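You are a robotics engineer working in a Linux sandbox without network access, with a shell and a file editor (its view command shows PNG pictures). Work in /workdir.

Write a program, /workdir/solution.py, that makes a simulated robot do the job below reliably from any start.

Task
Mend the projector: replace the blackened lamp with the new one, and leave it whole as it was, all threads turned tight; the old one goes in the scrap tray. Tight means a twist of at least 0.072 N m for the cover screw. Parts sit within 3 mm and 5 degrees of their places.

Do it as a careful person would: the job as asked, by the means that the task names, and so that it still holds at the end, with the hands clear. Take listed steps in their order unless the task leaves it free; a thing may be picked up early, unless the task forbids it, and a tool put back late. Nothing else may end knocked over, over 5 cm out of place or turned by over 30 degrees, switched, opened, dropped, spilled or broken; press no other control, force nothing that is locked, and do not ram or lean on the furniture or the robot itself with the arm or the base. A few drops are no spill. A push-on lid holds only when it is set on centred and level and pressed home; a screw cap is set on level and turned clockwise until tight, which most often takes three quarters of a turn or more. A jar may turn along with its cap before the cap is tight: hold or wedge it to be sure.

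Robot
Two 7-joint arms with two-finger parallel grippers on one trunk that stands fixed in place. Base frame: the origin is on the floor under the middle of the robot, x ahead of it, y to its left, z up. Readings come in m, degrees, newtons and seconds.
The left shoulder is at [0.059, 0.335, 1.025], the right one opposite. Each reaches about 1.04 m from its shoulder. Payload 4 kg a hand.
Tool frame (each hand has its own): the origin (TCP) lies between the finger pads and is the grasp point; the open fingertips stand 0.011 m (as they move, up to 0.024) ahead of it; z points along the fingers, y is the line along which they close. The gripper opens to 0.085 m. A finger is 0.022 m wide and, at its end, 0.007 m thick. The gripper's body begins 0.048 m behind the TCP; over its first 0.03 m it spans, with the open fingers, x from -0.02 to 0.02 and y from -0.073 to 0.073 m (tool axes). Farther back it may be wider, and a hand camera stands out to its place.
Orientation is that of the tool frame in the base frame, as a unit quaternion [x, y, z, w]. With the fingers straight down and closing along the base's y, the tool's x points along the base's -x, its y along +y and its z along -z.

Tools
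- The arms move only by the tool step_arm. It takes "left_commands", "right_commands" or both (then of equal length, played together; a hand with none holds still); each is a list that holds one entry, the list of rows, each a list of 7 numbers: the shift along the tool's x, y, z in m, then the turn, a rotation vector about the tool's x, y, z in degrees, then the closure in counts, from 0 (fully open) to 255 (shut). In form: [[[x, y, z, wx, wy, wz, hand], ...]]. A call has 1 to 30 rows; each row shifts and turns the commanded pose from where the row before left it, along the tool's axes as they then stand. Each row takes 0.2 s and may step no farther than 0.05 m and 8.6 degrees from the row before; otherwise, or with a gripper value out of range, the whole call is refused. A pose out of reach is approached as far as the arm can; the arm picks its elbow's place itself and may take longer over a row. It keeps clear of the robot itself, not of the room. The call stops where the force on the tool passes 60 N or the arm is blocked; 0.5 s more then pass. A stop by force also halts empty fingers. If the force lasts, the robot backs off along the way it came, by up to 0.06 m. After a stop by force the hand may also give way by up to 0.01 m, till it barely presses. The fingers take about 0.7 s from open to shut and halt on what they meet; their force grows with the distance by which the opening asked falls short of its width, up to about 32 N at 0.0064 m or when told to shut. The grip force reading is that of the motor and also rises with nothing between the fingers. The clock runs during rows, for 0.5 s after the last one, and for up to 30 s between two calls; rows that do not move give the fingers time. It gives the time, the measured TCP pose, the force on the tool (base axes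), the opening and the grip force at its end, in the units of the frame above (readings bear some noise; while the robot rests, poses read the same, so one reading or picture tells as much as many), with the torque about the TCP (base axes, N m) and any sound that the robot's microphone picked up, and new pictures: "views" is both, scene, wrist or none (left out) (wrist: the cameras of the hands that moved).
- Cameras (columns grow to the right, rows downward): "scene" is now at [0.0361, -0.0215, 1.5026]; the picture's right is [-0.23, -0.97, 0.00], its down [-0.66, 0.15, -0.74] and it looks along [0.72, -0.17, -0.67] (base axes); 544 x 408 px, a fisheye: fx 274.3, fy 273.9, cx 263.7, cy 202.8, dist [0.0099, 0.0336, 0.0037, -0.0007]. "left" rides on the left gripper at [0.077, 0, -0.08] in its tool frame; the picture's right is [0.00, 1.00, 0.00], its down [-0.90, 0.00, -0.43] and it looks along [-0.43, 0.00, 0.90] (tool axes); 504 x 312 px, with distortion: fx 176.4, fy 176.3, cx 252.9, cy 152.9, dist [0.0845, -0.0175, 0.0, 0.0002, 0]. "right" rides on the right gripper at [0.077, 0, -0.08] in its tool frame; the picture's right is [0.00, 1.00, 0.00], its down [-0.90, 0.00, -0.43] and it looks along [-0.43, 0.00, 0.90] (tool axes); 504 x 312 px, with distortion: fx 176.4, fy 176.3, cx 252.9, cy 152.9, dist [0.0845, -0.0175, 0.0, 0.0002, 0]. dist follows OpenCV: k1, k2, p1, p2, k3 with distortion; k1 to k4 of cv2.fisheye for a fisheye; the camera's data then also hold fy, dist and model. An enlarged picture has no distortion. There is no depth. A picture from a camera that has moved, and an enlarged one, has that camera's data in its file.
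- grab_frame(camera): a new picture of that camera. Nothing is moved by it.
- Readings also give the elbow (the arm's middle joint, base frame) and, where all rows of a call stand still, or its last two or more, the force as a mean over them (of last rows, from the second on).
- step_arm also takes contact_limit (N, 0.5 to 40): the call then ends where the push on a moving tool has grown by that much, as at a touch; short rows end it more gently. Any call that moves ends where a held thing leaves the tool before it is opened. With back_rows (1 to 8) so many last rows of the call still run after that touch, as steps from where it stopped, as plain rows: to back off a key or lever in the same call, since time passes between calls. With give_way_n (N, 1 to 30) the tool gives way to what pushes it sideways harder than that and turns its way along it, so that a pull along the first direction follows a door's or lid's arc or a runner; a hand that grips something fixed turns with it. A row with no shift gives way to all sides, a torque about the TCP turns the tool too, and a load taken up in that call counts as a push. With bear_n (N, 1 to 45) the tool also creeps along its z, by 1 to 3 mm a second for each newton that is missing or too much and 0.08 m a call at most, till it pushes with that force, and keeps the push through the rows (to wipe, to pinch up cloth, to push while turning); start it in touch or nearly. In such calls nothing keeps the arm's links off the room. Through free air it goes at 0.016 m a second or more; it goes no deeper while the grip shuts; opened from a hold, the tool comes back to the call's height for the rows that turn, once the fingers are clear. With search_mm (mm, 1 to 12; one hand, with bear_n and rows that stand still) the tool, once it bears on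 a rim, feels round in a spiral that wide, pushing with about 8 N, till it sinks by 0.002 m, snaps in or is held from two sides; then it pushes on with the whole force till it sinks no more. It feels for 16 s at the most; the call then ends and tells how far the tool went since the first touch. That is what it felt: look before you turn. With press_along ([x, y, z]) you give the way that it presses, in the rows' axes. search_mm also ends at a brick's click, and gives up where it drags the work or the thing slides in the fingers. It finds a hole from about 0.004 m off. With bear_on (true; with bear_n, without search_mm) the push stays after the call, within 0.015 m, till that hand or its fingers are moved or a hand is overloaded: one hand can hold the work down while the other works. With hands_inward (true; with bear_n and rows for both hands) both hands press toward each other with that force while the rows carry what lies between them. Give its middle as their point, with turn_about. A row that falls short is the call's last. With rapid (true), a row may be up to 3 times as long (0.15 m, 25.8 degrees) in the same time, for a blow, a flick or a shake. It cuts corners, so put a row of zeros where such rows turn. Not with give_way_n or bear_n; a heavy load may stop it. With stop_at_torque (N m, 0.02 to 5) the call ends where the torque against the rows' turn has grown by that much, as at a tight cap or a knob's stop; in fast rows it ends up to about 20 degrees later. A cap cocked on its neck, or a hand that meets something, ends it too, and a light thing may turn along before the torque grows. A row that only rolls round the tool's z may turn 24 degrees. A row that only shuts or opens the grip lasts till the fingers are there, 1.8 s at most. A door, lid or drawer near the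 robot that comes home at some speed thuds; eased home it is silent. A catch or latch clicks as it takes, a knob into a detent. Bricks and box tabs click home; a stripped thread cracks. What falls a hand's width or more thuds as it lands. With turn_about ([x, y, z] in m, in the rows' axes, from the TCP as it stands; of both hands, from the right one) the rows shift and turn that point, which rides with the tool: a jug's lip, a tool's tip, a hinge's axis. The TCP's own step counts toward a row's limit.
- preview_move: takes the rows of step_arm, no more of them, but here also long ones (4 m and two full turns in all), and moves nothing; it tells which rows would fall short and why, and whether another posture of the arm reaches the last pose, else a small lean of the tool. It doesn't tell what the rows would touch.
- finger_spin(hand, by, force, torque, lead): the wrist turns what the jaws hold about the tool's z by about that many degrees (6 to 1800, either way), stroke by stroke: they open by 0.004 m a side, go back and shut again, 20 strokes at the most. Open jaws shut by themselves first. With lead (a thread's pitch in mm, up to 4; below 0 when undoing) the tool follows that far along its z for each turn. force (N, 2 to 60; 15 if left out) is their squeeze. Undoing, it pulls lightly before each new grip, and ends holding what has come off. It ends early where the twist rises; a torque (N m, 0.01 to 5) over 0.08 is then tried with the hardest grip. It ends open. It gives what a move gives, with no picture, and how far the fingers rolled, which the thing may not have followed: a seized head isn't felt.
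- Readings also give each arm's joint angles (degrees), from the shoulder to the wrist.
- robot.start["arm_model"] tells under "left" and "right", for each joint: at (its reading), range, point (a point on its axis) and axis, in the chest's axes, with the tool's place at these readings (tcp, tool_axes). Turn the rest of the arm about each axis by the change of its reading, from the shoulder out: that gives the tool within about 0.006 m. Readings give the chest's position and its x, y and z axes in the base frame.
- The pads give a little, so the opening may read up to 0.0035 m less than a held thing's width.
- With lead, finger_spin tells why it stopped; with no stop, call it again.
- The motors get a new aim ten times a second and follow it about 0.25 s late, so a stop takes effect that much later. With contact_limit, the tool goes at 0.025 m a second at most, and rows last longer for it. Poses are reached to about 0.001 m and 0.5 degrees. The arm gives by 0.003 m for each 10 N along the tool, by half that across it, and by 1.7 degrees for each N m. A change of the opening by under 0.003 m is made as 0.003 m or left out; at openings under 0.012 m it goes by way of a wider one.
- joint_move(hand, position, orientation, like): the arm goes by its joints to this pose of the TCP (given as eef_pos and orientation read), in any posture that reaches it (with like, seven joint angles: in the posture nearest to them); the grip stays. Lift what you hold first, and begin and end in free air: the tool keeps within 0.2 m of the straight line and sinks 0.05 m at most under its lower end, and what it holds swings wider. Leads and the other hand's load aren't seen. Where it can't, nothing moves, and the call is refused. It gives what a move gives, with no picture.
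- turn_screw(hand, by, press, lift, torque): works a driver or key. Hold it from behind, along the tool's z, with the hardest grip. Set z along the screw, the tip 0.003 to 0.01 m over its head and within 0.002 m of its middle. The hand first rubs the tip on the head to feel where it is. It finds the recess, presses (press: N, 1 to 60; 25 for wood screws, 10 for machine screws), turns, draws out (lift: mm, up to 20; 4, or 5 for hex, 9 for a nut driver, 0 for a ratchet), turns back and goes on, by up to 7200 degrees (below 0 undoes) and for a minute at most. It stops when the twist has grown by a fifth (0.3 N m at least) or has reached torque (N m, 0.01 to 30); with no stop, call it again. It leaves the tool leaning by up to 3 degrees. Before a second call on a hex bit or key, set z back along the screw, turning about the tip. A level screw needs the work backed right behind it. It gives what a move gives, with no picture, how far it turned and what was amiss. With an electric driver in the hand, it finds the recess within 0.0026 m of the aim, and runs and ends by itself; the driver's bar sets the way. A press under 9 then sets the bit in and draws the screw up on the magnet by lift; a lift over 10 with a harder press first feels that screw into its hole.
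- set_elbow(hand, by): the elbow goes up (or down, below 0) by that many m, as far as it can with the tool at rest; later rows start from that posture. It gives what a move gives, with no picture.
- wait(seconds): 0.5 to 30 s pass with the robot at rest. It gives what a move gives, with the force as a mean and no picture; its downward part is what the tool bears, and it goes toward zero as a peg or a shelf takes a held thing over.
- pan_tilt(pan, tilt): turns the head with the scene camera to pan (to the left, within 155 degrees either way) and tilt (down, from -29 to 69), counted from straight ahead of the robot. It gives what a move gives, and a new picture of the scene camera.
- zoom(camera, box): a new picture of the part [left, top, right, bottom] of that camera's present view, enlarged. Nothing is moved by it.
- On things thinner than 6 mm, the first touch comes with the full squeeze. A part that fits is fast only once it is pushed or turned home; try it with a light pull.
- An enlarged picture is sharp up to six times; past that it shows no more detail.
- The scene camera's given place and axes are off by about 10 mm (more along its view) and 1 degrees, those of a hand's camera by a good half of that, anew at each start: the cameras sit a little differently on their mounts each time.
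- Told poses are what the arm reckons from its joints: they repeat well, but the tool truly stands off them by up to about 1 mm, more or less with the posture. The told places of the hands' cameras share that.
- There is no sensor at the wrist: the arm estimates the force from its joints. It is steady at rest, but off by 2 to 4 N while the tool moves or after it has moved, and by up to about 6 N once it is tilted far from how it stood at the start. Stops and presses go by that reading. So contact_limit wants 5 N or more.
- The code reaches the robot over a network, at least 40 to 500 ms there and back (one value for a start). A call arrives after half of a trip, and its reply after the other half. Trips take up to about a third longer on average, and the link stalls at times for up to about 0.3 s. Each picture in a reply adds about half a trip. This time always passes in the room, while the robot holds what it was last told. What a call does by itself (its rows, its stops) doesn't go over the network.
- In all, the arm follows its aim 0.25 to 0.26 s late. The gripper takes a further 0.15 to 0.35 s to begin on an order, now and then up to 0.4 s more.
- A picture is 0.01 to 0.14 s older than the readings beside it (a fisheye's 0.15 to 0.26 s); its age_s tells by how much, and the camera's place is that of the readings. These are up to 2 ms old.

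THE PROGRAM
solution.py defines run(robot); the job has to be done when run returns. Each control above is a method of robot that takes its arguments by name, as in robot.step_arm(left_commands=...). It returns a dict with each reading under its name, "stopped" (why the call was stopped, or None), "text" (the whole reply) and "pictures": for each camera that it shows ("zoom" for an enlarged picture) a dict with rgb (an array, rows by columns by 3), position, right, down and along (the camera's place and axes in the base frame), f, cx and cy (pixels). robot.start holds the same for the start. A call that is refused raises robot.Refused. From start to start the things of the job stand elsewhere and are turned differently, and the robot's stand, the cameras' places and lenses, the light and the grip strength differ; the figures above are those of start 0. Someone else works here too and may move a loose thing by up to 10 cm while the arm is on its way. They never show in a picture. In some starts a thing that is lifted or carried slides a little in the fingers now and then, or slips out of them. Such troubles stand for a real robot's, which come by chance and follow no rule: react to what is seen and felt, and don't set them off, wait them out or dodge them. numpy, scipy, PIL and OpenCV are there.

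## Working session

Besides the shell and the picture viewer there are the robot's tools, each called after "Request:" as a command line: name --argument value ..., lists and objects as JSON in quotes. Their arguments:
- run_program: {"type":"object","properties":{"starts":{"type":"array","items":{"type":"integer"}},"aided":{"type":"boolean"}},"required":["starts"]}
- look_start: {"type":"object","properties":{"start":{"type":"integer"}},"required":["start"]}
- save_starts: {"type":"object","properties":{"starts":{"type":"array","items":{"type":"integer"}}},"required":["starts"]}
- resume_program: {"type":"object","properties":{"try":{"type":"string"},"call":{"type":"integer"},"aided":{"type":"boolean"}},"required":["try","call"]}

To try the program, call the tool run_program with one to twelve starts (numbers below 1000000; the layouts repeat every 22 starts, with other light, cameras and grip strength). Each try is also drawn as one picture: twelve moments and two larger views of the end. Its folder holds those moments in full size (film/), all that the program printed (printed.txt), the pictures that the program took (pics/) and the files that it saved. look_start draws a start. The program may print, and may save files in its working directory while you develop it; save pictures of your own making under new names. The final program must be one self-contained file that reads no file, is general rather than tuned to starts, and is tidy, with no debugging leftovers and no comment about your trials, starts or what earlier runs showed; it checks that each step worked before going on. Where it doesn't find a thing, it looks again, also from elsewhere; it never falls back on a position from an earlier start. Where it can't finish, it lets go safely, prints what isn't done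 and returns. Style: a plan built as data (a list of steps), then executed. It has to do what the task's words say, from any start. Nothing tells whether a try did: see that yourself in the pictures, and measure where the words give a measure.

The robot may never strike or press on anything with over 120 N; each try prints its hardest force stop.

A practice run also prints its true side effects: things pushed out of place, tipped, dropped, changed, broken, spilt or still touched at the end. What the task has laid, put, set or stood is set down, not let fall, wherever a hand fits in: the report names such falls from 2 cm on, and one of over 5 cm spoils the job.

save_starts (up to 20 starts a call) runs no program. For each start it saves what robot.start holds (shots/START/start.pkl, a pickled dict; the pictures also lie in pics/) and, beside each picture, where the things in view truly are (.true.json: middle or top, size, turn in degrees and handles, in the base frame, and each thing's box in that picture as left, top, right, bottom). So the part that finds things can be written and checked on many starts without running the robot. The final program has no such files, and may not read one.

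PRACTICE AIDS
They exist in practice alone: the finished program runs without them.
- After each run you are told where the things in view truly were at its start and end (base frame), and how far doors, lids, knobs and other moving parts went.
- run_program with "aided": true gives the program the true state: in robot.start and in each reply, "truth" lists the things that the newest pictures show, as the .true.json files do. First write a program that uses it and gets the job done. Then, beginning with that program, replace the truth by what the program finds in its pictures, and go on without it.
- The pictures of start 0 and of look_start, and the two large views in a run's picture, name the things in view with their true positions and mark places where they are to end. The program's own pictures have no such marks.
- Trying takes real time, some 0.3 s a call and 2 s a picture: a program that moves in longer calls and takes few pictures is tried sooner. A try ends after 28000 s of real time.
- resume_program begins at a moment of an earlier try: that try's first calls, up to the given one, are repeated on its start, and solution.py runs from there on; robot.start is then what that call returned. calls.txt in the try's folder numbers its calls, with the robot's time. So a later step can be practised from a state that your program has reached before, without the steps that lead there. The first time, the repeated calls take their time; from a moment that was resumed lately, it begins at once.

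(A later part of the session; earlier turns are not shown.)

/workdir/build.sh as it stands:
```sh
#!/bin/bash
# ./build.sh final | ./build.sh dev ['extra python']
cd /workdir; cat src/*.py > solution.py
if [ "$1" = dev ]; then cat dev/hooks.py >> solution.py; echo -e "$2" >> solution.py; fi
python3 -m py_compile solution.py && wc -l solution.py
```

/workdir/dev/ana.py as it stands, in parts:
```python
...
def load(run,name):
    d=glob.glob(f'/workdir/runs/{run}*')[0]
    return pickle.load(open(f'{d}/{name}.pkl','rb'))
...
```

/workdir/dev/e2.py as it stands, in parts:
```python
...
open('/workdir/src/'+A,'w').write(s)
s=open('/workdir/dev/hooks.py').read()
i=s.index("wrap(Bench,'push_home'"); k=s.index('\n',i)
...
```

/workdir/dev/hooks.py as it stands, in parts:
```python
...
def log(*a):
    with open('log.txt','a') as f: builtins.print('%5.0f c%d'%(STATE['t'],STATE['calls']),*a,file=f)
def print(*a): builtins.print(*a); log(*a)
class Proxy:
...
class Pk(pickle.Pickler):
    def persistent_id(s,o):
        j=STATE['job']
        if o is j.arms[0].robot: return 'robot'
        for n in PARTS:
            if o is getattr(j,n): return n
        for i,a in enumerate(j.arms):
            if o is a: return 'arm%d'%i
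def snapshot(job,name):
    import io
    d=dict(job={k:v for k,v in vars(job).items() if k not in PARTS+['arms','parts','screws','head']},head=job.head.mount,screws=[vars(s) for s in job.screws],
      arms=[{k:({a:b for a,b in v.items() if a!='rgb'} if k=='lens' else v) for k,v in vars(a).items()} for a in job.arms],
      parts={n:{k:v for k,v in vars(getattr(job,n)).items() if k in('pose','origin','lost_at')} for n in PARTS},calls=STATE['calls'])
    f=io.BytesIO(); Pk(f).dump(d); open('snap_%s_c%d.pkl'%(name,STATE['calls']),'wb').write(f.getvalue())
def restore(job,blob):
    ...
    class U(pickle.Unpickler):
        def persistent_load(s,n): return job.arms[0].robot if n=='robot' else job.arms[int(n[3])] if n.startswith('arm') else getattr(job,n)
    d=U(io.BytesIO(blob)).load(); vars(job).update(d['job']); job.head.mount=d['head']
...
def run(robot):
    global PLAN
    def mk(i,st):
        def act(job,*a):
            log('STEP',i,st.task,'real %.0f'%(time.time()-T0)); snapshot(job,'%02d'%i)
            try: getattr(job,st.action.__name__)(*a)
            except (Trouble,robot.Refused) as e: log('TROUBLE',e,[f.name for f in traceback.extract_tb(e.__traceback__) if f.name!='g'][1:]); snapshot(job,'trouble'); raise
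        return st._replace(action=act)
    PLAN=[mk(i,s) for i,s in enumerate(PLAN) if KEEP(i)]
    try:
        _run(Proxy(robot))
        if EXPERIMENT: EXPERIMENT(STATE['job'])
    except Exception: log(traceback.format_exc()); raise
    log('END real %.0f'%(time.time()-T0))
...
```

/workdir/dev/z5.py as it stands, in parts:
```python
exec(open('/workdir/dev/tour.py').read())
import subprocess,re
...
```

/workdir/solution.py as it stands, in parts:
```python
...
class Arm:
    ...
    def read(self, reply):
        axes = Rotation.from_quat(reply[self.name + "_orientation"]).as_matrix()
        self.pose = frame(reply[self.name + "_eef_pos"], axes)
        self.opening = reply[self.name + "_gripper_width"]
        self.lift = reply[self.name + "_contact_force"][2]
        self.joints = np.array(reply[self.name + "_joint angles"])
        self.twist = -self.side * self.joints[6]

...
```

Request:
run_program --starts '[0,1,2,5,6,10,13,16,18,19,20,21]' --aided true

```text
start 0: the program crashed; ended at 0 s after 0 calls; force stops 0; side effects: none; picture: runs/043_start0/film.png
truly, at the start (base frame, m): projector middle [0.638, 0.055, 0.81], turned -82.0 degrees; lamp middle [0.787, -0.163, 0.776], turned 168.0 degrees; lamp cover middle [0.646, -0.004, 0.843], turned -82.0 degrees; cover screw middle [0.666, -0.038, 0.882], turned -82.0 degrees; cover screw middle [0.626, 0.03, 0.882], turned -82.0 degrees; scrap tray top [0.707, 0.282, 0.744], turned -72.0 degrees; scrap tray middle [0.707, 0.282, 0.752], turned -72.0 degrees; stubby screwdriver middle [0.673, -0.19, 0.764], turned -84.0 degrees; projector board middle [0.675, -0.25, 0.75], turned -84.0 degrees
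truly, at the end (base frame, m): projector middle [0.638, 0.055, 0.81], turned -82.0 degrees; lamp middle [0.787, -0.163, 0.776], turned 168.0 degrees; lamp cover middle [0.646, -0.004, 0.843], turned -82.0 degrees; cover screw middle [0.666, -0.038, 0.882], turned -82.0 degrees; cover screw middle [0.626, 0.03, 0.882], turned -82.0 degrees; scrap tray top [0.707, 0.282, 0.744], turned -72.0 degrees; scrap tray middle [0.707, 0.282, 0.752], turned -72.0 degrees; stubby screwdriver middle [0.673, -0.19, 0.764], turned -84.0 degrees; projector board middle [0.675, -0.25, 0.75], turned -84.0 degrees
Traceback (most recent call last):
  File "solution.py", line 1792, in run
    _run(Proxy(robot))
    ~~~~^^^^^^^^^^^^^^
  File "solution.py", line 1639, in run
    if not perform(job, step, robot.Refused):
           ~~~~~~~^^^^^^^^^^^^^^^^^^^^^^^^^^
  File "solution.py", line 1628, in perform
    step.action(job, *step.arguments)
    ~~~~~~~~~~~^^^^^^^^^^^^^^^^^^^^^^
  File "solution.py", line 1786, in act
    log('STEP',i,st.task,'real %.0f'%(time.time()-T0)); snapshot(job,'%02d'%i)
                                                        ~~~~~~~~^^^^^^^^^^^^^^
  File "solution.py", line 1760, in snapshot
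    f=io.BytesIO(); Pk(f).dump(d); open('snap_%s_c%d.pkl'%(name,STATE['calls']),'wb').write(f.getvalue())
                    ~~~~~~~~~~^^^
_pickle.PicklingError: Can't pickle <class '<run_path>.Chain'>: import of module '<run_path>' failed

start 1: the program crashed; ended at 0 s after 0 calls; force stops 0; side effects: none; picture: runs/043_start1/film.png
truly, at the start (base frame, m): projector middle [0.535, 0.442, 0.81], turned -62.0 degrees; lamp middle [0.819, 0.433, 0.776], turned -78.0 degrees; lamp cover middle [0.562, 0.389, 0.843], turned -62.0 degrees; cover screw middle [0.532, 0.414, 0.882], turned -62.0 degrees; scrap tray top [0.437, 0.664, 0.744], turned -56.0 degrees; scrap tray middle [0.437, 0.664, 0.752], turned -56.0 degrees; stubby screwdriver middle [0.755, 0.325, 0.764], turned -50.0 degrees
truly, at the end (base frame, m): projector middle [0.535, 0.442, 0.81], turned -62.0 degrees; lamp middle [0.819, 0.433, 0.776], turned -78.0 degrees; lamp cover middle [0.562, 0.389, 0.843], turned -62.0 degrees; cover screw middle [0.532, 0.414, 0.882], turned -62.0 degrees; scrap tray top [0.437, 0.664, 0.744], turned -56.0 degrees; scrap tray middle [0.437, 0.664, 0.752], turned -56.0 degrees; stubby screwdriver middle [0.755, 0.325, 0.764], turned -50.0 degrees
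Traceback (most recent call last):
  File "solution.py", line 1792, in run
    _run(Proxy(robot))
    ~~~~^^^^^^^^^^^^^^
  File "solution.py", line 1639, in run
    if not perform(job, step, robot.Refused):
           ~~~~~~~^^^^^^^^^^^^^^^^^^^^^^^^^^
  File "solution.py", line 1628, in perform
    step.action(job, *step.arguments)
    ~~~~~~~~~~~^^^^^^^^^^^^^^^^^^^^^^
  File "solution.py", line 1786, in act
    log('STEP',i,st.task,'real %.0f'%(time.time()-T0)); snapshot(job,'%02d'%i)
                                                        ~~~~~~~~^^^^^^^^^^^^^^
  File "solution.py", line 1760, in snapshot
    f=io.BytesIO(); Pk(f).dump(d); open('snap_%s_c%d.pkl'%(name,STATE['calls']),'wb').write(f.getvalue())
                    ~~~~~~~~~~^^^
_pickle.PicklingError: Can't pickle <class '<run_path>.Chain'>: import of module '<run_path>' failed

start 2: the program crashed; ended at 0 s after 0 calls; force stops 0; side effects: none; picture: runs/043_start2/film.png
truly, at the start (base frame, m): projector middle [0.596, 0.149, 0.81], turned -76.0 degrees; lamp middle [0.843, -0.049, 0.752], turned -90.0 degrees; lamp cover middle [0.611, 0.091, 0.843], turned -76.0 degrees; cover screw middle [0.587, 0.123, 0.882], turned -76.0 degrees; scrap tray top [0.671, 0.38, 0.744], turned -122.0 degrees; scrap tray middle [0.671, 0.38, 0.752], turned -122.0 degrees
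truly, at the end (base frame, m): projector middle [0.596, 0.149, 0.81], turned -76.0 degrees; lamp middle [0.843, -0.049, 0.752], turned -90.0 degrees; lamp cover middle [0.611, 0.091, 0.843], turned -76.0 degrees; cover screw middle [0.587, 0.123, 0.882], turned -76.0 degrees; scrap tray top [0.671, 0.38, 0.744], turned -122.0 degrees; scrap tray middle [0.671, 0.38, 0.752], turned -122.0 degrees
Traceback (most recent call last):
  File "solution.py", line 1792, in run
    _run(Proxy(robot))
    ~~~~^^^^^^^^^^^^^^
  File "solution.py", line 1639, in run
    if not perform(job, step, robot.Refused):
           ~~~~~~~^^^^^^^^^^^^^^^^^^^^^^^^^^
  File "solution.py", line 1628, in perform
    step.action(job, *step.arguments)
    ~~~~~~~~~~~^^^^^^^^^^^^^^^^^^^^^^
  File "solution.py", line 1786, in act
    log('STEP',i,st.task,'real %.0f'%(time.time()-T0)); snapshot(job,'%02d'%i)
                                                        ~~~~~~~~^^^^^^^^^^^^^^
  File "solution.py", line 1760, in snapshot
    f=io.BytesIO(); Pk(f).dump(d); open('snap_%s_c%d.pkl'%(name,STATE['calls']),'wb').write(f.getvalue())
                    ~~~~~~~~~~^^^
_pickle.PicklingError: Can't pickle <class '<run_path>.Chain'>: import of module '<run_path>' failed

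start 5: the program crashed; ended at 0 s after 0 calls; force stops 0; side effects: none; picture: runs/043_start5/film.png
truly, at the start (base frame, m): projector middle [0.65, 0.033, 0.81], turned -100.0 degrees; lamp middle [0.803, -0.198, 0.776], turned 113.0 degrees; lamp cover middle [0.639, -0.025, 0.843], turned -100.0 degrees; scrap tray top [0.757, 0.266, 0.744], turned -86.0 degrees; stubby screwdriver middle [0.705, -0.19, 0.764], turned -91.0 degrees; projector board middle [0.699, -0.25, 0.75], turned -91.0 degrees
truly, at the end (base frame, m): projector middle [0.65, 0.033, 0.81], turned -100.0 degrees; lamp middle [0.803, -0.198, 0.776], turned 113.0 degrees; lamp cover middle [0.639, -0.025, 0.843], turned -100.0 degrees; scrap tray top [0.757, 0.266, 0.744], turned -86.0 degrees; stubby screwdriver middle [0.705, -0.19, 0.764], turned -91.0 degrees; projector board middle [0.699, -0.25, 0.75], turned -91.0 degrees
Traceback (most recent call last):
  File "solution.py", line 1792, in run
    _run(Proxy(robot))
    ~~~~^^^^^^^^^^^^^^
  File "solution.py", line 1639, in run
    if not perform(job, step, robot.Refused):
           ~~~~~~~^^^^^^^^^^^^^^^^^^^^^^^^^^
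  File "solution.py", line 1628, in perform
    step.action(job, *step.arguments)
    ~~~~~~~~~~~^^^^^^^^^^^^^^^^^^^^^^
  File "solution.py", line 1786, in act
    log('STEP',i,st.task,'real %.0f'%(time.time()-T0)); snapshot(job,'%02d'%i)
                                                        ~~~~~~~~^^^^^^^^^^^^^^
  File "solution.py", line 1760, in snapshot
    f=io.BytesIO(); Pk(f).dump(d); open('snap_%s_c%d.pkl'%(name,STATE['calls']),'wb').write(f.getvalue())
                    ~~~~~~~~~~^^^
_pickle.PicklingError: Can't pickle <class '<run_path>.Chain'>: import of module '<run_path>' failed

start 6: the program crashed; ended at 0 s after 0 calls; force stops 0; side effects: none; picture: runs/043_start6/film.png
truly, at the start (base frame, m): projector middle [0.696, 0.137, 0.81], turned -116.0 degrees; lamp middle [0.73, -0.056, 0.776], turned 50.0 degrees; lamp cover middle [0.67, 0.084, 0.843], turned -116.0 degrees; scrap tray top [0.724, 0.367, 0.744], turned -107.0 degrees; stubby screwdriver middle [0.682, -0.105, 0.764], turned -87.0 degrees; projector board middle [0.68, -0.166, 0.75], turned -87.0 degrees
truly, at the end (base frame, m): projector middle [0.696, 0.137, 0.81], turned -116.0 degrees; lamp middle [0.73, -0.056, 0.776], turned 50.0 degrees; lamp cover middle [0.67, 0.084, 0.843], turned -116.0 degrees; scrap tray top [0.724, 0.367, 0.744], turned -107.0 degrees; stubby screwdriver middle [0.682, -0.105, 0.764], turned -87.0 degrees; projector board middle [0.68, -0.166, 0.75], turned -87.0 degrees
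Traceback (most recent call last):
  File "solution.py", line 1792, in run
    _run(Proxy(robot))
    ~~~~^^^^^^^^^^^^^^
  File "solution.py", line 1639, in run
    if not perform(job, step, robot.Refused):
           ~~~~~~~^^^^^^^^^^^^^^^^^^^^^^^^^^
  File "solution.py", line 1628, in perform
    step.action(job, *step.arguments)
    ~~~~~~~~~~~^^^^^^^^^^^^^^^^^^^^^^
  File "solution.py", line 1786, in act
    log('STEP',i,st.task,'real %.0f'%(time.time()-T0)); snapshot(job,'%02d'%i)
                                                        ~~~~~~~~^^^^^^^^^^^^^^
  File "solution.py", line 1760, in snapshot
    f=io.BytesIO(); Pk(f).dump(d); open('snap_%s_c%d.pkl'%(name,STATE['calls']),'wb').write(f.getvalue())
                    ~~~~~~~~~~^^^
_pickle.PicklingError: Can't pickle <class '<run_path>.Chain'>: import of module '<run_path>' failed

start 10: the program crashed; ended at 0 s after 0 calls; force stops 0; side effects: none; picture: runs/043_start10/film.png
truly, at the start (base frame, m): projector middle [0.523, 0.428, 0.81], turned -45.0 degrees; lamp middle [0.841, 0.478, 0.752], turned 145.0 degrees; lamp cover middle [0.565, 0.386, 0.843], turned -45.0 degrees; cover screw middle [0.601, 0.371, 0.882], turned -45.0 degrees; cover screw middle [0.529, 0.401, 0.882], turned -45.0 degrees; scrap tray top [0.48, 0.657, 0.744], turned -41.0 degrees; scrap tray middle [0.48, 0.657, 0.752], turned -41.0 degrees
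truly, at the end (base frame, m): projector middle [0.523, 0.428, 0.81], turned -45.0 degrees; lamp middle [0.841, 0.478, 0.752], turned 145.0 degrees; lamp cover middle [0.565, 0.386, 0.843], turned -45.0 degrees; cover screw middle [0.601, 0.371, 0.882], turned -45.0 degrees; cover screw middle [0.529, 0.401, 0.882], turned -45.0 degrees; scrap tray top [0.48, 0.657, 0.744], turned -41.0 degrees; scrap tray middle [0.48, 0.657, 0.752], turned -41.0 degrees
Traceback (most recent call last):
  File "solution.py", line 1792, in run
    _run(Proxy(robot))
    ~~~~^^^^^^^^^^^^^^
  File "solution.py", line 1639, in run
    if not perform(job, step, robot.Refused):
           ~~~~~~~^^^^^^^^^^^^^^^^^^^^^^^^^^
  File "solution.py", line 1628, in perform
    step.action(job, *step.arguments)
    ~~~~~~~~~~~^^^^^^^^^^^^^^^^^^^^^^
  File "solution.py", line 1786, in act
    log('STEP',i,st.task,'real %.0f'%(time.time()-T0)); snapshot(job,'%02d'%i)
                                                        ~~~~~~~~^^^^^^^^^^^^^^
  File "solution.py", line 1760, in snapshot
    f=io.BytesIO(); Pk(f).dump(d); open('snap_%s_c%d.pkl'%(name,STATE['calls']),'wb').write(f.getvalue())
                    ~~~~~~~~~~^^^
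_pickle.PicklingError: Can't pickle <class '<run_path>.Chain'>: import of module '<run_path>' failed

start 13: the program crashed; ended at 0 s after 0 calls; force stops 0; side effects: none; picture: runs/043_start13/film.png
truly, at the start (base frame, m): projector middle [0.701, 0.141, 0.81], turned -77.0 degrees; lamp middle [0.594, -0.044, 0.776], turned 70.0 degrees; lamp cover middle [0.714, 0.083, 0.843], turned -77.0 degrees; scrap tray top [0.724, 0.377, 0.744], turned -110.0 degrees; stubby screwdriver middle [0.655, -0.092, 0.764], turned -89.0 degrees; projector board middle [0.651, -0.152, 0.75], turned -89.0 degrees
truly, at the end (base frame, m): projector middle [0.701, 0.141, 0.81], turned -77.0 degrees; lamp middle [0.594, -0.044, 0.776], turned 70.0 degrees; lamp cover middle [0.714, 0.083, 0.843], turned -77.0 degrees; scrap tray top [0.724, 0.377, 0.744], turned -110.0 degrees; stubby screwdriver middle [0.655, -0.092, 0.764], turned -89.0 degrees; projector board middle [0.651, -0.152, 0.75], turned -89.0 degrees
Traceback (most recent call last):
  File "solution.py", line 1792, in run
    _run(Proxy(robot))
    ~~~~^^^^^^^^^^^^^^
  File "solution.py", line 1639, in run
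    if not perform(job, step, robot.Refused):
           ~~~~~~~^^^^^^^^^^^^^^^^^^^^^^^^^^
  File "solution.py", line 1628, in perform
    step.action(job, *step.arguments)
    ~~~~~~~~~~~^^^^^^^^^^^^^^^^^^^^^^
  File "solution.py", line 1786, in act
    log('STEP',i,st.task,'real %.0f'%(time.time()-T0)); snapshot(job,'%02d'%i)
                                                        ~~~~~~~~^^^^^^^^^^^^^^
  File "solution.py", line 1760, in snapshot
    f=io.BytesIO(); Pk(f).dump(d); open('snap_%s_c%d.pkl'%(name,STATE['calls']),'wb').write(f.getvalue())
                    ~~~~~~~~~~^^^
_pickle.PicklingError: Can't pickle <class '<run_path>.Chain'>: import of module '<run_path>' failed

start 16: the program crashed; ended at 0 s after 0 calls; force stops 0; side effects: none; picture: runs/043_start16/film.png
truly, at the start (base frame, m): projector middle [0.552, 0.443, 0.81], turned -31.0 degrees; lamp middle [0.675, 0.317, 0.776], turned -106.0 degrees; lamp cover middle [0.603, 0.412, 0.843], turned -31.0 degrees; cover screw middle [0.642, 0.407, 0.882], turned -31.0 degrees; cover screw middle [0.564, 0.418, 0.882], turned -31.0 degrees; scrap tray top [0.431, 0.69, 0.744], turned -32.0 degrees; scrap tray middle [0.431, 0.69, 0.752], turned -32.0 degrees
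truly, at the end (base frame, m): projector middle [0.552, 0.443, 0.81], turned -31.0 degrees; lamp middle [0.675, 0.317, 0.776], turned -106.0 degrees; lamp cover middle [0.603, 0.412, 0.843], turned -31.0 degrees; cover screw middle [0.642, 0.407, 0.882], turned -31.0 degrees; cover screw middle [0.564, 0.418, 0.882], turned -31.0 degrees; scrap tray top [0.431, 0.69, 0.744], turned -32.0 degrees; scrap tray middle [0.431, 0.69, 0.752], turned -32.0 degrees
Traceback (most recent call last):
  File "solution.py", line 1792, in run
    _run(Proxy(robot))
    ~~~~^^^^^^^^^^^^^^
  File "solution.py", line 1639, in run
    if not perform(job, step, robot.Refused):
           ~~~~~~~^^^^^^^^^^^^^^^^^^^^^^^^^^
  File "solution.py", line 1628, in perform
    step.action(job, *step.arguments)
    ~~~~~~~~~~~^^^^^^^^^^^^^^^^^^^^^^
  File "solution.py", line 1786, in act
    log('STEP',i,st.task,'real %.0f'%(time.time()-T0)); snapshot(job,'%02d'%i)
                                                        ~~~~~~~~^^^^^^^^^^^^^^
  File "solution.py", line 1760, in snapshot
    f=io.BytesIO(); Pk(f).dump(d); open('snap_%s_c%d.pkl'%(name,STATE['calls']),'wb').write(f.getvalue())
                    ~~~~~~~~~~^^^
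_pickle.PicklingError: Can't pickle <class '<run_path>.Chain'>: import of module '<run_path>' failed

start 18: the program crashed; ended at 0 s after 0 calls; force stops 0; side effects: none; picture: runs/043_start18/film.png
truly, at the start (base frame, m): projector middle [0.589, 0.144, 0.81], turned -79.0 degrees; lamp middle [0.833, -0.03, 0.752], turned 93.0 degrees; lamp cover middle [0.6, 0.086, 0.843], turned -79.0 degrees; cover screw middle [0.579, 0.118, 0.882], turned -79.0 degrees; scrap tray top [0.681, 0.392, 0.744], turned -110.0 degrees; scrap tray middle [0.681, 0.392, 0.752], turned -110.0 degrees
truly, at the end (base frame, m): projector middle [0.589, 0.144, 0.81], turned -79.0 degrees; lamp middle [0.833, -0.03, 0.752], turned 93.0 degrees; lamp cover middle [0.6, 0.086, 0.843], turned -79.0 degrees; cover screw middle [0.579, 0.118, 0.882], turned -79.0 degrees; scrap tray top [0.681, 0.392, 0.744], turned -110.0 degrees; scrap tray middle [0.681, 0.392, 0.752], turned -110.0 degrees
Traceback (most recent call last):
  File "solution.py", line 1792, in run
    _run(Proxy(robot))
    ~~~~^^^^^^^^^^^^^^
  File "solution.py", line 1639, in run
    if not perform(job, step, robot.Refused):
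           ~~~~~~~^^^^^^^^^^^^^^^^^^^^^^^^^^
  File "solution.py", line 1628, in perform
    step.action(job, *step.arguments)
    ~~~~~~~~~~~^^^^^^^^^^^^^^^^^^^^^^
  File "solution.py", line 1786, in act
    log('STEP',i,st.task,'real %.0f'%(time.time()-T0)); snapshot(job,'%02d'%i)
                                                        ~~~~~~~~^^^^^^^^^^^^^^
  File "solution.py", line 1760, in snapshot
    f=io.BytesIO(); Pk(f).dump(d); open('snap_%s_c%d.pkl'%(name,STATE['calls']),'wb').write(f.getvalue())
                    ~~~~~~~~~~^^^
_pickle.PicklingError: Can't pickle <class '<run_path>.Chain'>: import of module '<run_path>' failed

start 19: the program crashed; ended at 0 s after 0 calls; force stops 0; side effects: none; picture: runs/043_start19/film.png
truly, at the start (base frame, m): projector middle [0.599, 0.03, 0.81], turned -111.0 degrees; lamp middle [0.824, -0.186, 0.768], turned 0.0 degrees; lamp cover middle [0.577, -0.026, 0.843], turned -111.0 degrees; scrap tray top [0.712, 0.265, 0.744], turned -92.0 degrees
truly, at the end (base frame, m): projector middle [0.599, 0.03, 0.81], turned -111.0 degrees; lamp middle [0.824, -0.186, 0.768], turned 0.0 degrees; lamp cover middle [0.577, -0.026, 0.843], turned -111.0 degrees; scrap tray top [0.712, 0.265, 0.744], turned -92.0 degrees
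Traceback (most recent call last):
  File "solution.py", line 1792, in run
    _run(Proxy(robot))
    ~~~~^^^^^^^^^^^^^^
  File "solution.py", line 1639, in run
    if not perform(job, step, robot.Refused):
           ~~~~~~~^^^^^^^^^^^^^^^^^^^^^^^^^^
  File "solution.py", line 1628, in perform
    step.action(job, *step.arguments)
    ~~~~~~~~~~~^^^^^^^^^^^^^^^^^^^^^^
  File "solution.py", line 1786, in act
    log('STEP',i,st.task,'real %.0f'%(time.time()-T0)); snapshot(job,'%02d'%i)
                                                        ~~~~~~~~^^^^^^^^^^^^^^
  File "solution.py", line 1760, in snapshot
    f=io.BytesIO(); Pk(f).dump(d); open('snap_%s_c%d.pkl'%(name,STATE['calls']),'wb').write(f.getvalue())
                    ~~~~~~~~~~^^^
_pickle.PicklingError: Can't pickle <class '<run_path>.Chain'>: import of module '<run_path>' failed

start 20: the program crashed; ended at 0 s after 0 calls; force stops 0; side effects: none; picture: runs/043_start20/film.png
truly, at the start (base frame, m): projector middle [0.693, -0.06, 0.81], turned -78.0 degrees; lamp middle [0.837, -0.314, 0.753], turned -97.0 degrees; lamp cover middle [0.705, -0.118, 0.843], turned -78.0 degrees; cover screw middle [0.683, -0.086, 0.882], turned -78.0 degrees; scrap tray top [0.676, 0.17, 0.744], turned -100.0 degrees; stubby screwdriver middle [0.672, -0.315, 0.764], turned -95.0 degrees; projector board middle [0.661, -0.374, 0.75], turned -95.0 degrees; scrap tray middle [0.676, 0.17, 0.752], turned -100.0 degrees
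truly, at the end (base frame, m): projector middle [0.693, -0.06, 0.81], turned -78.0 degrees; lamp middle [0.837, -0.314, 0.753], turned -97.0 degrees; lamp cover middle [0.705, -0.118, 0.843], turned -78.0 degrees; cover screw middle [0.683, -0.086, 0.882], turned -78.0 degrees; scrap tray top [0.676, 0.17, 0.744], turned -100.0 degrees; stubby screwdriver middle [0.672, -0.315, 0.764], turned -95.0 degrees; projector board middle [0.661, -0.374, 0.75], turned -95.0 degrees; scrap tray middle [0.676, 0.17, 0.752], turned -100.0 degrees
Traceback (most recent call last):
  File "solution.py", line 1792, in run
    _run(Proxy(robot))
    ~~~~^^^^^^^^^^^^^^
  File "solution.py", line 1639, in run
    if not perform(job, step, robot.Refused):
           ~~~~~~~^^^^^^^^^^^^^^^^^^^^^^^^^^
  File "solution.py", line 1628, in perform
    step.action(job, *step.arguments)
    ~~~~~~~~~~~^^^^^^^^^^^^^^^^^^^^^^
  File "solution.py", line 1786, in act
    log('STEP',i,st.task,'real %.0f'%(time.time()-T0)); snapshot(job,'%02d'%i)
                                                        ~~~~~~~~^^^^^^^^^^^^^^
  File "solution.py", line 1760, in snapshot
    f=io.BytesIO(); Pk(f).dump(d); open('snap_%s_c%d.pkl'%(name,STATE['calls']),'wb').write(f.getvalue())
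                    ~~~~~~~~~~^^^
_pickle.PicklingError: Can't pickle <class '<run_path>.Chain'>: import of module '<run_path>' failed

start 21: the program crashed; ended at 0 s after 0 calls; force stops 0; side effects: none; picture: runs/043_start21/film.png
truly, at the start (base frame, m): projector middle [0.707, 0.136, 0.81], turned -99.0 degrees; lamp middle [0.715, -0.073, 0.776], turned 23.0 degrees; lamp cover middle [0.698, 0.078, 0.843], turned -99.0 degrees; scrap tray top [0.68, 0.396, 0.744], turned -121.0 degrees; stubby screwdriver middle [0.663, -0.094, 0.764], turned -86.0 degrees; projector board middle [0.662, -0.154, 0.75], turned -86.0 degrees; scrap tray middle [0.68, 0.396, 0.752], turned -121.0 degrees
truly, at the end (base frame, m): projector middle [0.707, 0.136, 0.81], turned -99.0 degrees; lamp middle [0.715, -0.073, 0.776], turned 23.0 degrees; lamp cover middle [0.698, 0.078, 0.843], turned -99.0 degrees; scrap tray top [0.68, 0.396, 0.744], turned -121.0 degrees; stubby screwdriver middle [0.663, -0.094, 0.764], turned -86.0 degrees; projector board middle [0.662, -0.154, 0.75], turned -86.0 degrees; scrap tray middle [0.68, 0.396, 0.752], turned -121.0 degrees
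Traceback (most recent call last):
  File "solution.py", line 1792, in run
    _run(Proxy(robot))
    ~~~~^^^^^^^^^^^^^^
  File "solution.py", line 1639, in run
    if not perform(job, step, robot.Refused):
           ~~~~~~~^^^^^^^^^^^^^^^^^^^^^^^^^^
  File "solution.py", line 1628, in perform
    step.action(job, *step.arguments)
    ~~~~~~~~~~~^^^^^^^^^^^^^^^^^^^^^^
  File "solution.py", line 1786, in act
    log('STEP',i,st.task,'real %.0f'%(time.time()-T0)); snapshot(job,'%02d'%i)
                                                        ~~~~~~~~^^^^^^^^^^^^^^
  File "solution.py", line 1760, in snapshot
    f=io.BytesIO(); Pk(f).dump(d); open('snap_%s_c%d.pkl'%(name,STATE['calls']),'wb').write(f.getvalue())
                    ~~~~~~~~~~^^^
_pickle.PicklingError: Can't pickle <class '<run_path>.Chain'>: import of module '<run_path>' failed
```

```bash
cd /workdir; python3 - <<'EOF'
s=open('/workdir/dev/hooks.py').read()
s=s.replace("for k,v in vars(a).items()} for a in job.arms]","for k,v in vars(a).items() if k!='chain'} for a in job.arms]")
s=s.replace("        for i,a in enumerate(j.arms):\n            if o is a: return 'arm%d'%i","        for i,a in enumerate(j.arms):\n            if o is a: return 'arm%d'%i\n        for n in('BY_BULB','BY_BASE','BY_SLEEVE','BY_SIDES','BY_HANDLE'):\n            if o is globals()[n]: return n")
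s=s.replace("if n.startswith('arm') else getattr(job,n)","if n.startswith('arm') else globals()[n] if n.startswith('BY_') else getattr(job,n)")
s=s.replace("except Exception: log(traceback.format_exc()); raise","except Exception as e: log(traceback.format_exc()); builtins.print('CRASH',repr(e)[:100])")
s=s.replace("builtins.print(*a); log(*a)","builtins.print(*[str(x)[:110] for x in a]); log(*a)")
open('/workdir/dev/hooks.py','w').write(s)
t=open('/workdir/dev/tour.py').read()
t=t.replace("if n.startswith('arm') else getattr(job,n)","if n.startswith('arm') else globals()[n] if n.startswith('BY_') else getattr(job,n)")
open('/workdir/dev/tour.py','w').write(t)
EOF
cat > smoke.sh <<'EOF'
#!/bin/bash
mkdir -p /tmp/smoke; cd /tmp/smoke; rm -f *; python3 -m pyflakes /workdir/solution.py 2>/dev/null | grep -i undefined; python3 - <<'PY'
import runpy,pickle
class R:
    start=pickle.load(open('/workdir/shots/0/start.pkl','rb'))
    class Refused(Exception): pass
    def __getattr__(s,n):
        def f(**k): raise SystemExit('smoke ok: first call '+n)
        return f
runpy.run_path('/workdir/solution.py')['run'](R())
PY
EOF
chmod +x smoke.sh; ./build.sh dev; ./smoke.sh; python3 -c "import pyflakes" 
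```

```text
1799 solution.pysmoke ok: first call step_arm
Traceback (most recent call last):
  File "<string>", line 1, in <module>
    import pyflakes
ModuleNotFoundError: No module named 'pyflakes'
```

Request:
run_program --starts '[0,1,2,5,6,10,13,16,18,19,20,21]' --aided true

```text
start 0: the program ran to its end; ended at 345 s after 195 calls; force stops 0; side effects: none; picture: runs/044_start0/film.png
truly, at the start (base frame, m): projector middle [0.638, 0.055, 0.81], turned -82.0 degrees; lamp middle [0.787, -0.163, 0.776], turned 168.0 degrees; lamp cover middle [0.646, -0.004, 0.843], turned -82.0 degrees; cover screw middle [0.666, -0.038, 0.882], turned -82.0 degrees; cover screw middle [0.626, 0.03, 0.882], turned -82.0 degrees; scrap tray top [0.707, 0.282, 0.744], turned -72.0 degrees; scrap tray middle [0.707, 0.282, 0.752], turned -72.0 degrees; stubby screwdriver middle [0.673, -0.19, 0.764], turned -84.0 degrees; projector board middle [0.675, -0.25, 0.75], turned -84.0 degrees
truly, at the end (base frame, m): projector middle [0.638, 0.055, 0.81], turned -82.0 degrees; lamp middle [0.788, -0.163, 0.776], turned 168.0 degrees; lamp cover middle [0.646, -0.003, 0.843], turned -82.0 degrees; cover screw middle [0.666, -0.038, 0.882], turned -44.0 degrees; cover screw middle [0.626, 0.03, 0.882], turned -44.0 degrees; scrap tray top [0.707, 0.282, 0.744], turned -72.0 degrees; projector board middle [0.675, -0.25, 0.75], turned -84.0 degrees; scrap tray middle [0.707, 0.282, 0.752], turned -72.0 degrees
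Could not break the cover screws loose: the right arm cannot change its posture.
Could not put away what is held: the right arm cannot change its posture.
Not done: break the cover screws loose; undo the first screw; undo the second screw; take the cover off; take

start 1: the program ran to its end; ended at 647 s after 358 calls; force stops 0; side effects: none; picture: runs/044_start1/film.png
truly, at the start (base frame, m): projector middle [0.535, 0.442, 0.81], turned -62.0 degrees; lamp middle [0.819, 0.433, 0.776], turned -78.0 degrees; lamp cover middle [0.562, 0.389, 0.843], turned -62.0 degrees; cover screw middle [0.532, 0.414, 0.882], turned -62.0 degrees; scrap tray top [0.437, 0.664, 0.744], turned -56.0 degrees; scrap tray middle [0.437, 0.664, 0.752], turned -56.0 degrees; stubby screwdriver middle [0.755, 0.325, 0.764], turned -50.0 degrees
truly, at the end (base frame, m): projector middle [0.535, 0.442, 0.81], turned -63.0 degrees; lamp middle [0.818, 0.432, 0.776], turned -77.0 degrees; heat shield middle [0.633, 0.638, 0.773], turned -57.0 degrees; lamp cover middle [0.229, 0.737, 0.781], turned -63.0 degrees; cover screw middle [0.2, 0.762, 0.82], turned 53.0 degrees; blackened lamp middle [0.562, 0.389, 0.835], turned -63.0 degrees; scrap tray top [0.437, 0.664, 0.744], turned -56.0 degrees; stubby screwdriver middle [0.757, 0.326, 0.765], turned -50.0 degrees; scrap tray middle [0.437, 0.664, 0.752], turned -56.0 degrees; projector board middle [0.789, 0.275, 0.75], turned -50.0 degrees
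Could not take the heat shield off: no hand can take the heat shield to its place.
Not done: take the heat shield off; put the blackened lamp in the scrap tray; fit the new lamp; put the heat s

start 2: the program ran to its end; ended at 159 s after 99 calls; force stops 0; side effects: none; picture: runs/044_start2/film.png
truly, at the start (base frame, m): projector middle [0.596, 0.149, 0.81], turned -76.0 degrees; lamp middle [0.843, -0.049, 0.752], turned -90.0 degrees; lamp cover middle [0.611, 0.091, 0.843], turned -76.0 degrees; cover screw middle [0.587, 0.123, 0.882], turned -76.0 degrees; scrap tray top [0.671, 0.38, 0.744], turned -122.0 degrees; scrap tray middle [0.671, 0.38, 0.752], turned -122.0 degrees
truly, at the end (base frame, m): projector middle [0.596, 0.149, 0.81], turned -76.0 degrees; lamp middle [0.865, -0.14, 0.753], turned 90.0 degrees; lamp cover middle [0.611, 0.091, 0.843], turned -76.0 degrees; cover screw middle [0.634, 0.06, 0.882], turned -76.0 degrees; cover screw middle [0.587, 0.123, 0.882], turned -76.0 degrees; scrap tray top [0.671, 0.38, 0.744], turned -122.0 degrees; scrap tray middle [0.671, 0.38, 0.752], turned -122.0 degrees; projector board middle [0.651, -0.169, 0.75], turned -89.0 degrees
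Could not stand the new lamp within reach: no hand can take the new lamp to its place.
Not done: stand the new lamp within reach; break the cover screws loose; undo the first screw; undo the second

start 5: the program ran to its end; ended at 321 s after 196 calls; force stops 0; side effects: none; picture: runs/044_start5/film.png
truly, at the start (base frame, m): projector middle [0.65, 0.033, 0.81], turned -100.0 degrees; lamp middle [0.803, -0.198, 0.776], turned 113.0 degrees; lamp cover middle [0.639, -0.025, 0.843], turned -100.0 degrees; scrap tray top [0.757, 0.266, 0.744], turned -86.0 degrees; stubby screwdriver middle [0.705, -0.19, 0.764], turned -91.0 degrees; projector board middle [0.699, -0.25, 0.75], turned -91.0 degrees
truly, at the end (base frame, m): projector middle [0.65, 0.033, 0.81], turned -100.0 degrees; lamp middle [0.803, -0.198, 0.776], turned 113.0 degrees; lamp cover middle [0.639, -0.025, 0.843], turned -100.0 degrees; scrap tray top [0.757, 0.266, 0.744], turned -86.0 degrees; projector board middle [0.699, -0.25, 0.75], turned -91.0 degrees; scrap tray middle [0.757, 0.266, 0.752], turned -86.0 degrees
Could not break the cover screws loose: the right arm cannot change its posture.
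Could not put away what is held: the right arm cannot change its posture.
Not done: break the cover screws loose; undo the first screw; undo the second screw; take the cover off; take

start 6: the program ran to its end; ended at 1757 s after 972 calls; force stops 0; side effects: none; picture: runs/044_start6/film.png
truly, at the start (base frame, m): projector middle [0.696, 0.137, 0.81], turned -116.0 degrees; lamp middle [0.73, -0.056, 0.776], turned 50.0 degrees; lamp cover middle [0.67, 0.084, 0.843], turned -116.0 degrees; scrap tray top [0.724, 0.367, 0.744], turned -107.0 degrees; stubby screwdriver middle [0.682, -0.105, 0.764], turned -87.0 degrees; projector board middle [0.68, -0.166, 0.75], turned -87.0 degrees
truly, at the end (base frame, m): projector middle [0.689, 0.137, 0.81], turned -121.0 degrees; lamp middle [0.659, 0.086, 0.835], turned 52.0 degrees; lamp cover middle [0.658, 0.086, 0.843], turned -121.0 degrees; cover screw middle [0.664, 0.125, 0.882], turned -57.0 degrees; blackened lamp middle [0.724, 0.367, 0.772], turned 64.0 degrees; scrap tray top [0.724, 0.367, 0.744], turned -107.0 degrees; scrap tray middle [0.724, 0.367, 0.752], turned -107.0 degrees; projector board middle [0.686, -0.16, 0.75], turned -84.0 degrees
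The projector is mended.

start 10: the program ran to its end; ended at 1893 s after 1060 calls; force stops 0; side effects: none; picture: runs/044_start10/film.png
truly, at the start (base frame, m): projector middle [0.523, 0.428, 0.81], turned -45.0 degrees; lamp middle [0.841, 0.478, 0.752], turned 145.0 degrees; lamp cover middle [0.565, 0.386, 0.843], turned -45.0 degrees; cover screw middle [0.601, 0.371, 0.882], turned -45.0 degrees; cover screw middle [0.529, 0.401, 0.882], turned -45.0 degrees; scrap tray top [0.48, 0.657, 0.744], turned -41.0 degrees; scrap tray middle [0.48, 0.657, 0.752], turned -41.0 degrees
truly, at the end (base frame, m): projector middle [0.523, 0.428, 0.81], turned -45.0 degrees; lamp middle [0.565, 0.385, 0.835], turned -102.0 degrees; lamp cover middle [0.566, 0.385, 0.843], turned -45.0 degrees; cover screw middle [0.529, 0.4, 0.882], turned 56.0 degrees; blackened lamp middle [0.48, 0.657, 0.772], turned -40.0 degrees; scrap tray top [0.48, 0.657, 0.744], turned -41.0 degrees; scrap tray middle [0.48, 0.657, 0.752], turned -41.0 degrees; stubby screwdriver middle [0.756, 0.323, 0.764], turned -38.0 degrees
The projector is mended.

start 13: the program ran to its end; ended at 1056 s after 623 calls; force stops 0; side effects: none; picture: runs/044_start13/film.png
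truly, at the start (base frame, m): projector middle [0.701, 0.141, 0.81], turned -77.0 degrees; lamp middle [0.594, -0.044, 0.776], turned 70.0 degrees; lamp cover middle [0.714, 0.083, 0.843], turned -77.0 degrees; scrap tray top [0.724, 0.377, 0.744], turned -110.0 degrees; stubby screwdriver middle [0.655, -0.092, 0.764], turned -89.0 degrees; projector board middle [0.651, -0.152, 0.75], turned -89.0 degrees
truly, at the end (base frame, m): projector middle [0.701, 0.141, 0.81], turned -77.0 degrees; lamp middle [0.565, 0.537, 0.768], turned 67.0 degrees; lamp cover middle [0.714, 0.082, 0.843], turned -77.0 degrees; cover screw middle [0.737, 0.051, 0.882], turned -23.0 degrees; cover screw middle [0.691, 0.115, 0.882], turned -39.0 degrees; scrap tray top [0.724, 0.377, 0.744], turned -110.0 degrees; scrap tray middle [0.724, 0.377, 0.752], turned -110.0 degrees; projector board middle [0.651, -0.152, 0.75], turned -89.0 degrees
Could not undo the first screw: the screw does not come up.
Not done: undo the first screw; undo the second screw; take the cover off; take the heat shield off; put the b

start 16: the program ran to its end; ended at 1739 s after 978 calls; force stops 0; side effects: none; picture: runs/044_start16/film.png
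truly, at the start (base frame, m): projector middle [0.552, 0.443, 0.81], turned -31.0 degrees; lamp middle [0.675, 0.317, 0.776], turned -106.0 degrees; lamp cover middle [0.603, 0.412, 0.843], turned -31.0 degrees; cover screw middle [0.642, 0.407, 0.882], turned -31.0 degrees; cover screw middle [0.564, 0.418, 0.882], turned -31.0 degrees; scrap tray top [0.431, 0.69, 0.744], turned -32.0 degrees; scrap tray middle [0.431, 0.69, 0.752], turned -32.0 degrees
truly, at the end (base frame, m): projector middle [0.552, 0.442, 0.81], turned -32.0 degrees; lamp middle [0.602, 0.411, 0.835], turned -137.0 degrees; lamp cover middle [0.603, 0.41, 0.843], turned -32.0 degrees; cover screw middle [0.564, 0.416, 0.882], turned 7.0 degrees; blackened lamp middle [0.431, 0.689, 0.772], turned -40.0 degrees; scrap tray top [0.431, 0.69, 0.744], turned -32.0 degrees; stubby screwdriver middle [0.771, 0.335, 0.765], turned -48.0 degrees; scrap tray middle [0.431, 0.69, 0.752], turned -32.0 degrees
The projector is mended.

start 18: the program ran to its end; ended at 631 s after 388 calls; force stops 0; side effects: none; picture: runs/044_start18/film.png
truly, at the start (base frame, m): projector middle [0.589, 0.144, 0.81], turned -79.0 degrees; lamp middle [0.833, -0.03, 0.752], turned 93.0 degrees; lamp cover middle [0.6, 0.086, 0.843], turned -79.0 degrees; cover screw middle [0.579, 0.118, 0.882], turned -79.0 degrees; scrap tray top [0.681, 0.392, 0.744], turned -110.0 degrees; scrap tray middle [0.681, 0.392, 0.752], turned -110.0 degrees
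truly, at the end (base frame, m): projector middle [0.589, 0.144, 0.81], turned -79.0 degrees; lamp middle [0.717, -0.245, 0.776], turned 123.0 degrees; lamp cover middle [0.6, 0.086, 0.843], turned -79.0 degrees; cover screw middle [0.579, 0.118, 0.882], turned -79.0 degrees; scrap tray top [0.681, 0.392, 0.744], turned -110.0 degrees; scrap tray middle [0.681, 0.392, 0.752], turned -110.0 degrees; projector board middle [0.67, -0.173, 0.75], turned -86.0 degrees
Could not break the cover screws loose: the left arm cannot change its posture.
Not done: break the cover screws loose; undo the first screw; undo the second screw; take the cover off; take

start 19: the program ran to its end; ended at 367 s after 190 calls; force stops 0; side effects: none; picture: runs/044_start19/film.png
truly, at the start (base frame, m): projector middle [0.599, 0.03, 0.81], turned -111.0 degrees; lamp middle [0.824, -0.186, 0.768], turned 0.0 degrees; lamp cover middle [0.577, -0.026, 0.843], turned -111.0 degrees; scrap tray top [0.712, 0.265, 0.744], turned -92.0 degrees
truly, at the end (base frame, m): projector middle [0.599, 0.03, 0.81], turned -111.0 degrees; lamp middle [0.824, -0.186, 0.768], turned 0.0 degrees; lamp cover middle [0.577, -0.026, 0.843], turned -111.0 degrees; scrap tray top [0.712, 0.265, 0.744], turned -92.0 degrees; projector board middle [0.667, -0.255, 0.75], turned -90.0 degrees; scrap tray middle [0.712, 0.265, 0.752], turned -92.0 degrees
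Could not break the cover screws loose: the right arm cannot change its posture.
Could not put away what is held: the right arm cannot change its posture.
Not done: break the cover screws loose; undo the first screw; undo the second screw; take the cover off; take

start 20: the program ran to its end; ended at 415 s after 230 calls; force stops 0; side effects: none; picture: runs/044_start20/film.png
truly, at the start (base frame, m): projector middle [0.693, -0.06, 0.81], turned -78.0 degrees; lamp middle [0.837, -0.314, 0.753], turned -97.0 degrees; lamp cover middle [0.705, -0.118, 0.843], turned -78.0 degrees; cover screw middle [0.683, -0.086, 0.882], turned -78.0 degrees; scrap tray top [0.676, 0.17, 0.744], turned -100.0 degrees; stubby screwdriver middle [0.672, -0.315, 0.764], turned -95.0 degrees; projector board middle [0.661, -0.374, 0.75], turned -95.0 degrees; scrap tray middle [0.676, 0.17, 0.752], turned -100.0 degrees
truly, at the end (base frame, m): projector middle [0.693, -0.06, 0.81], turned -78.0 degrees; lamp middle [0.552, 0.091, 0.768], turned -81.0 degrees; lamp cover middle [0.705, -0.118, 0.843], turned -78.0 degrees; cover screw middle [0.727, -0.151, 0.882], turned -78.0 degrees; scrap tray top [0.676, 0.17, 0.744], turned -100.0 degrees; projector board middle [0.66, -0.374, 0.75], turned -95.0 degrees; stubby screwdriver middle [0.671, -0.315, 0.764], turned -95.0 degrees; scrap tray middle [0.676, 0.17, 0.752], turned -100.0 degrees
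Could not break the cover screws loose: the fingers did not get the screwdriver.
Not done: break the cover screws loose; undo the first screw; undo the second screw; take the cover off; take

start 21: the program ran to its end; ended at 533 s after 326 calls; force stops 0; side effects: none; picture: runs/044_start21/film.png
truly, at the start (base frame, m): projector middle [0.707, 0.136, 0.81], turned -99.0 degrees; lamp middle [0.715, -0.073, 0.776], turned 23.0 degrees; lamp cover middle [0.698, 0.078, 0.843], turned -99.0 degrees; scrap tray top [0.68, 0.396, 0.744], turned -121.0 degrees; stubby screwdriver middle [0.663, -0.094, 0.764], turned -86.0 degrees; projector board middle [0.662, -0.154, 0.75], turned -86.0 degrees; scrap tray middle [0.68, 0.396, 0.752], turned -121.0 degrees
truly, at the end (base frame, m): projector middle [0.707, 0.136, 0.81], turned -99.0 degrees; lamp middle [0.618, -0.218, 0.776], turned 23.0 degrees; lamp cover middle [0.697, 0.078, 0.843], turned -99.0 degrees; scrap tray top [0.68, 0.396, 0.744], turned -121.0 degrees; scrap tray middle [0.68, 0.396, 0.752], turned -121.0 degrees; projector board middle [0.662, -0.154, 0.75], turned -86.0 degrees
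Could not break the cover screws loose: the right arm cannot change its posture.
Could not put away what is held: the right arm cannot change its posture.
Not done: break the cover screws loose; undo the first screw; undo the second screw; take the cover off; take
```

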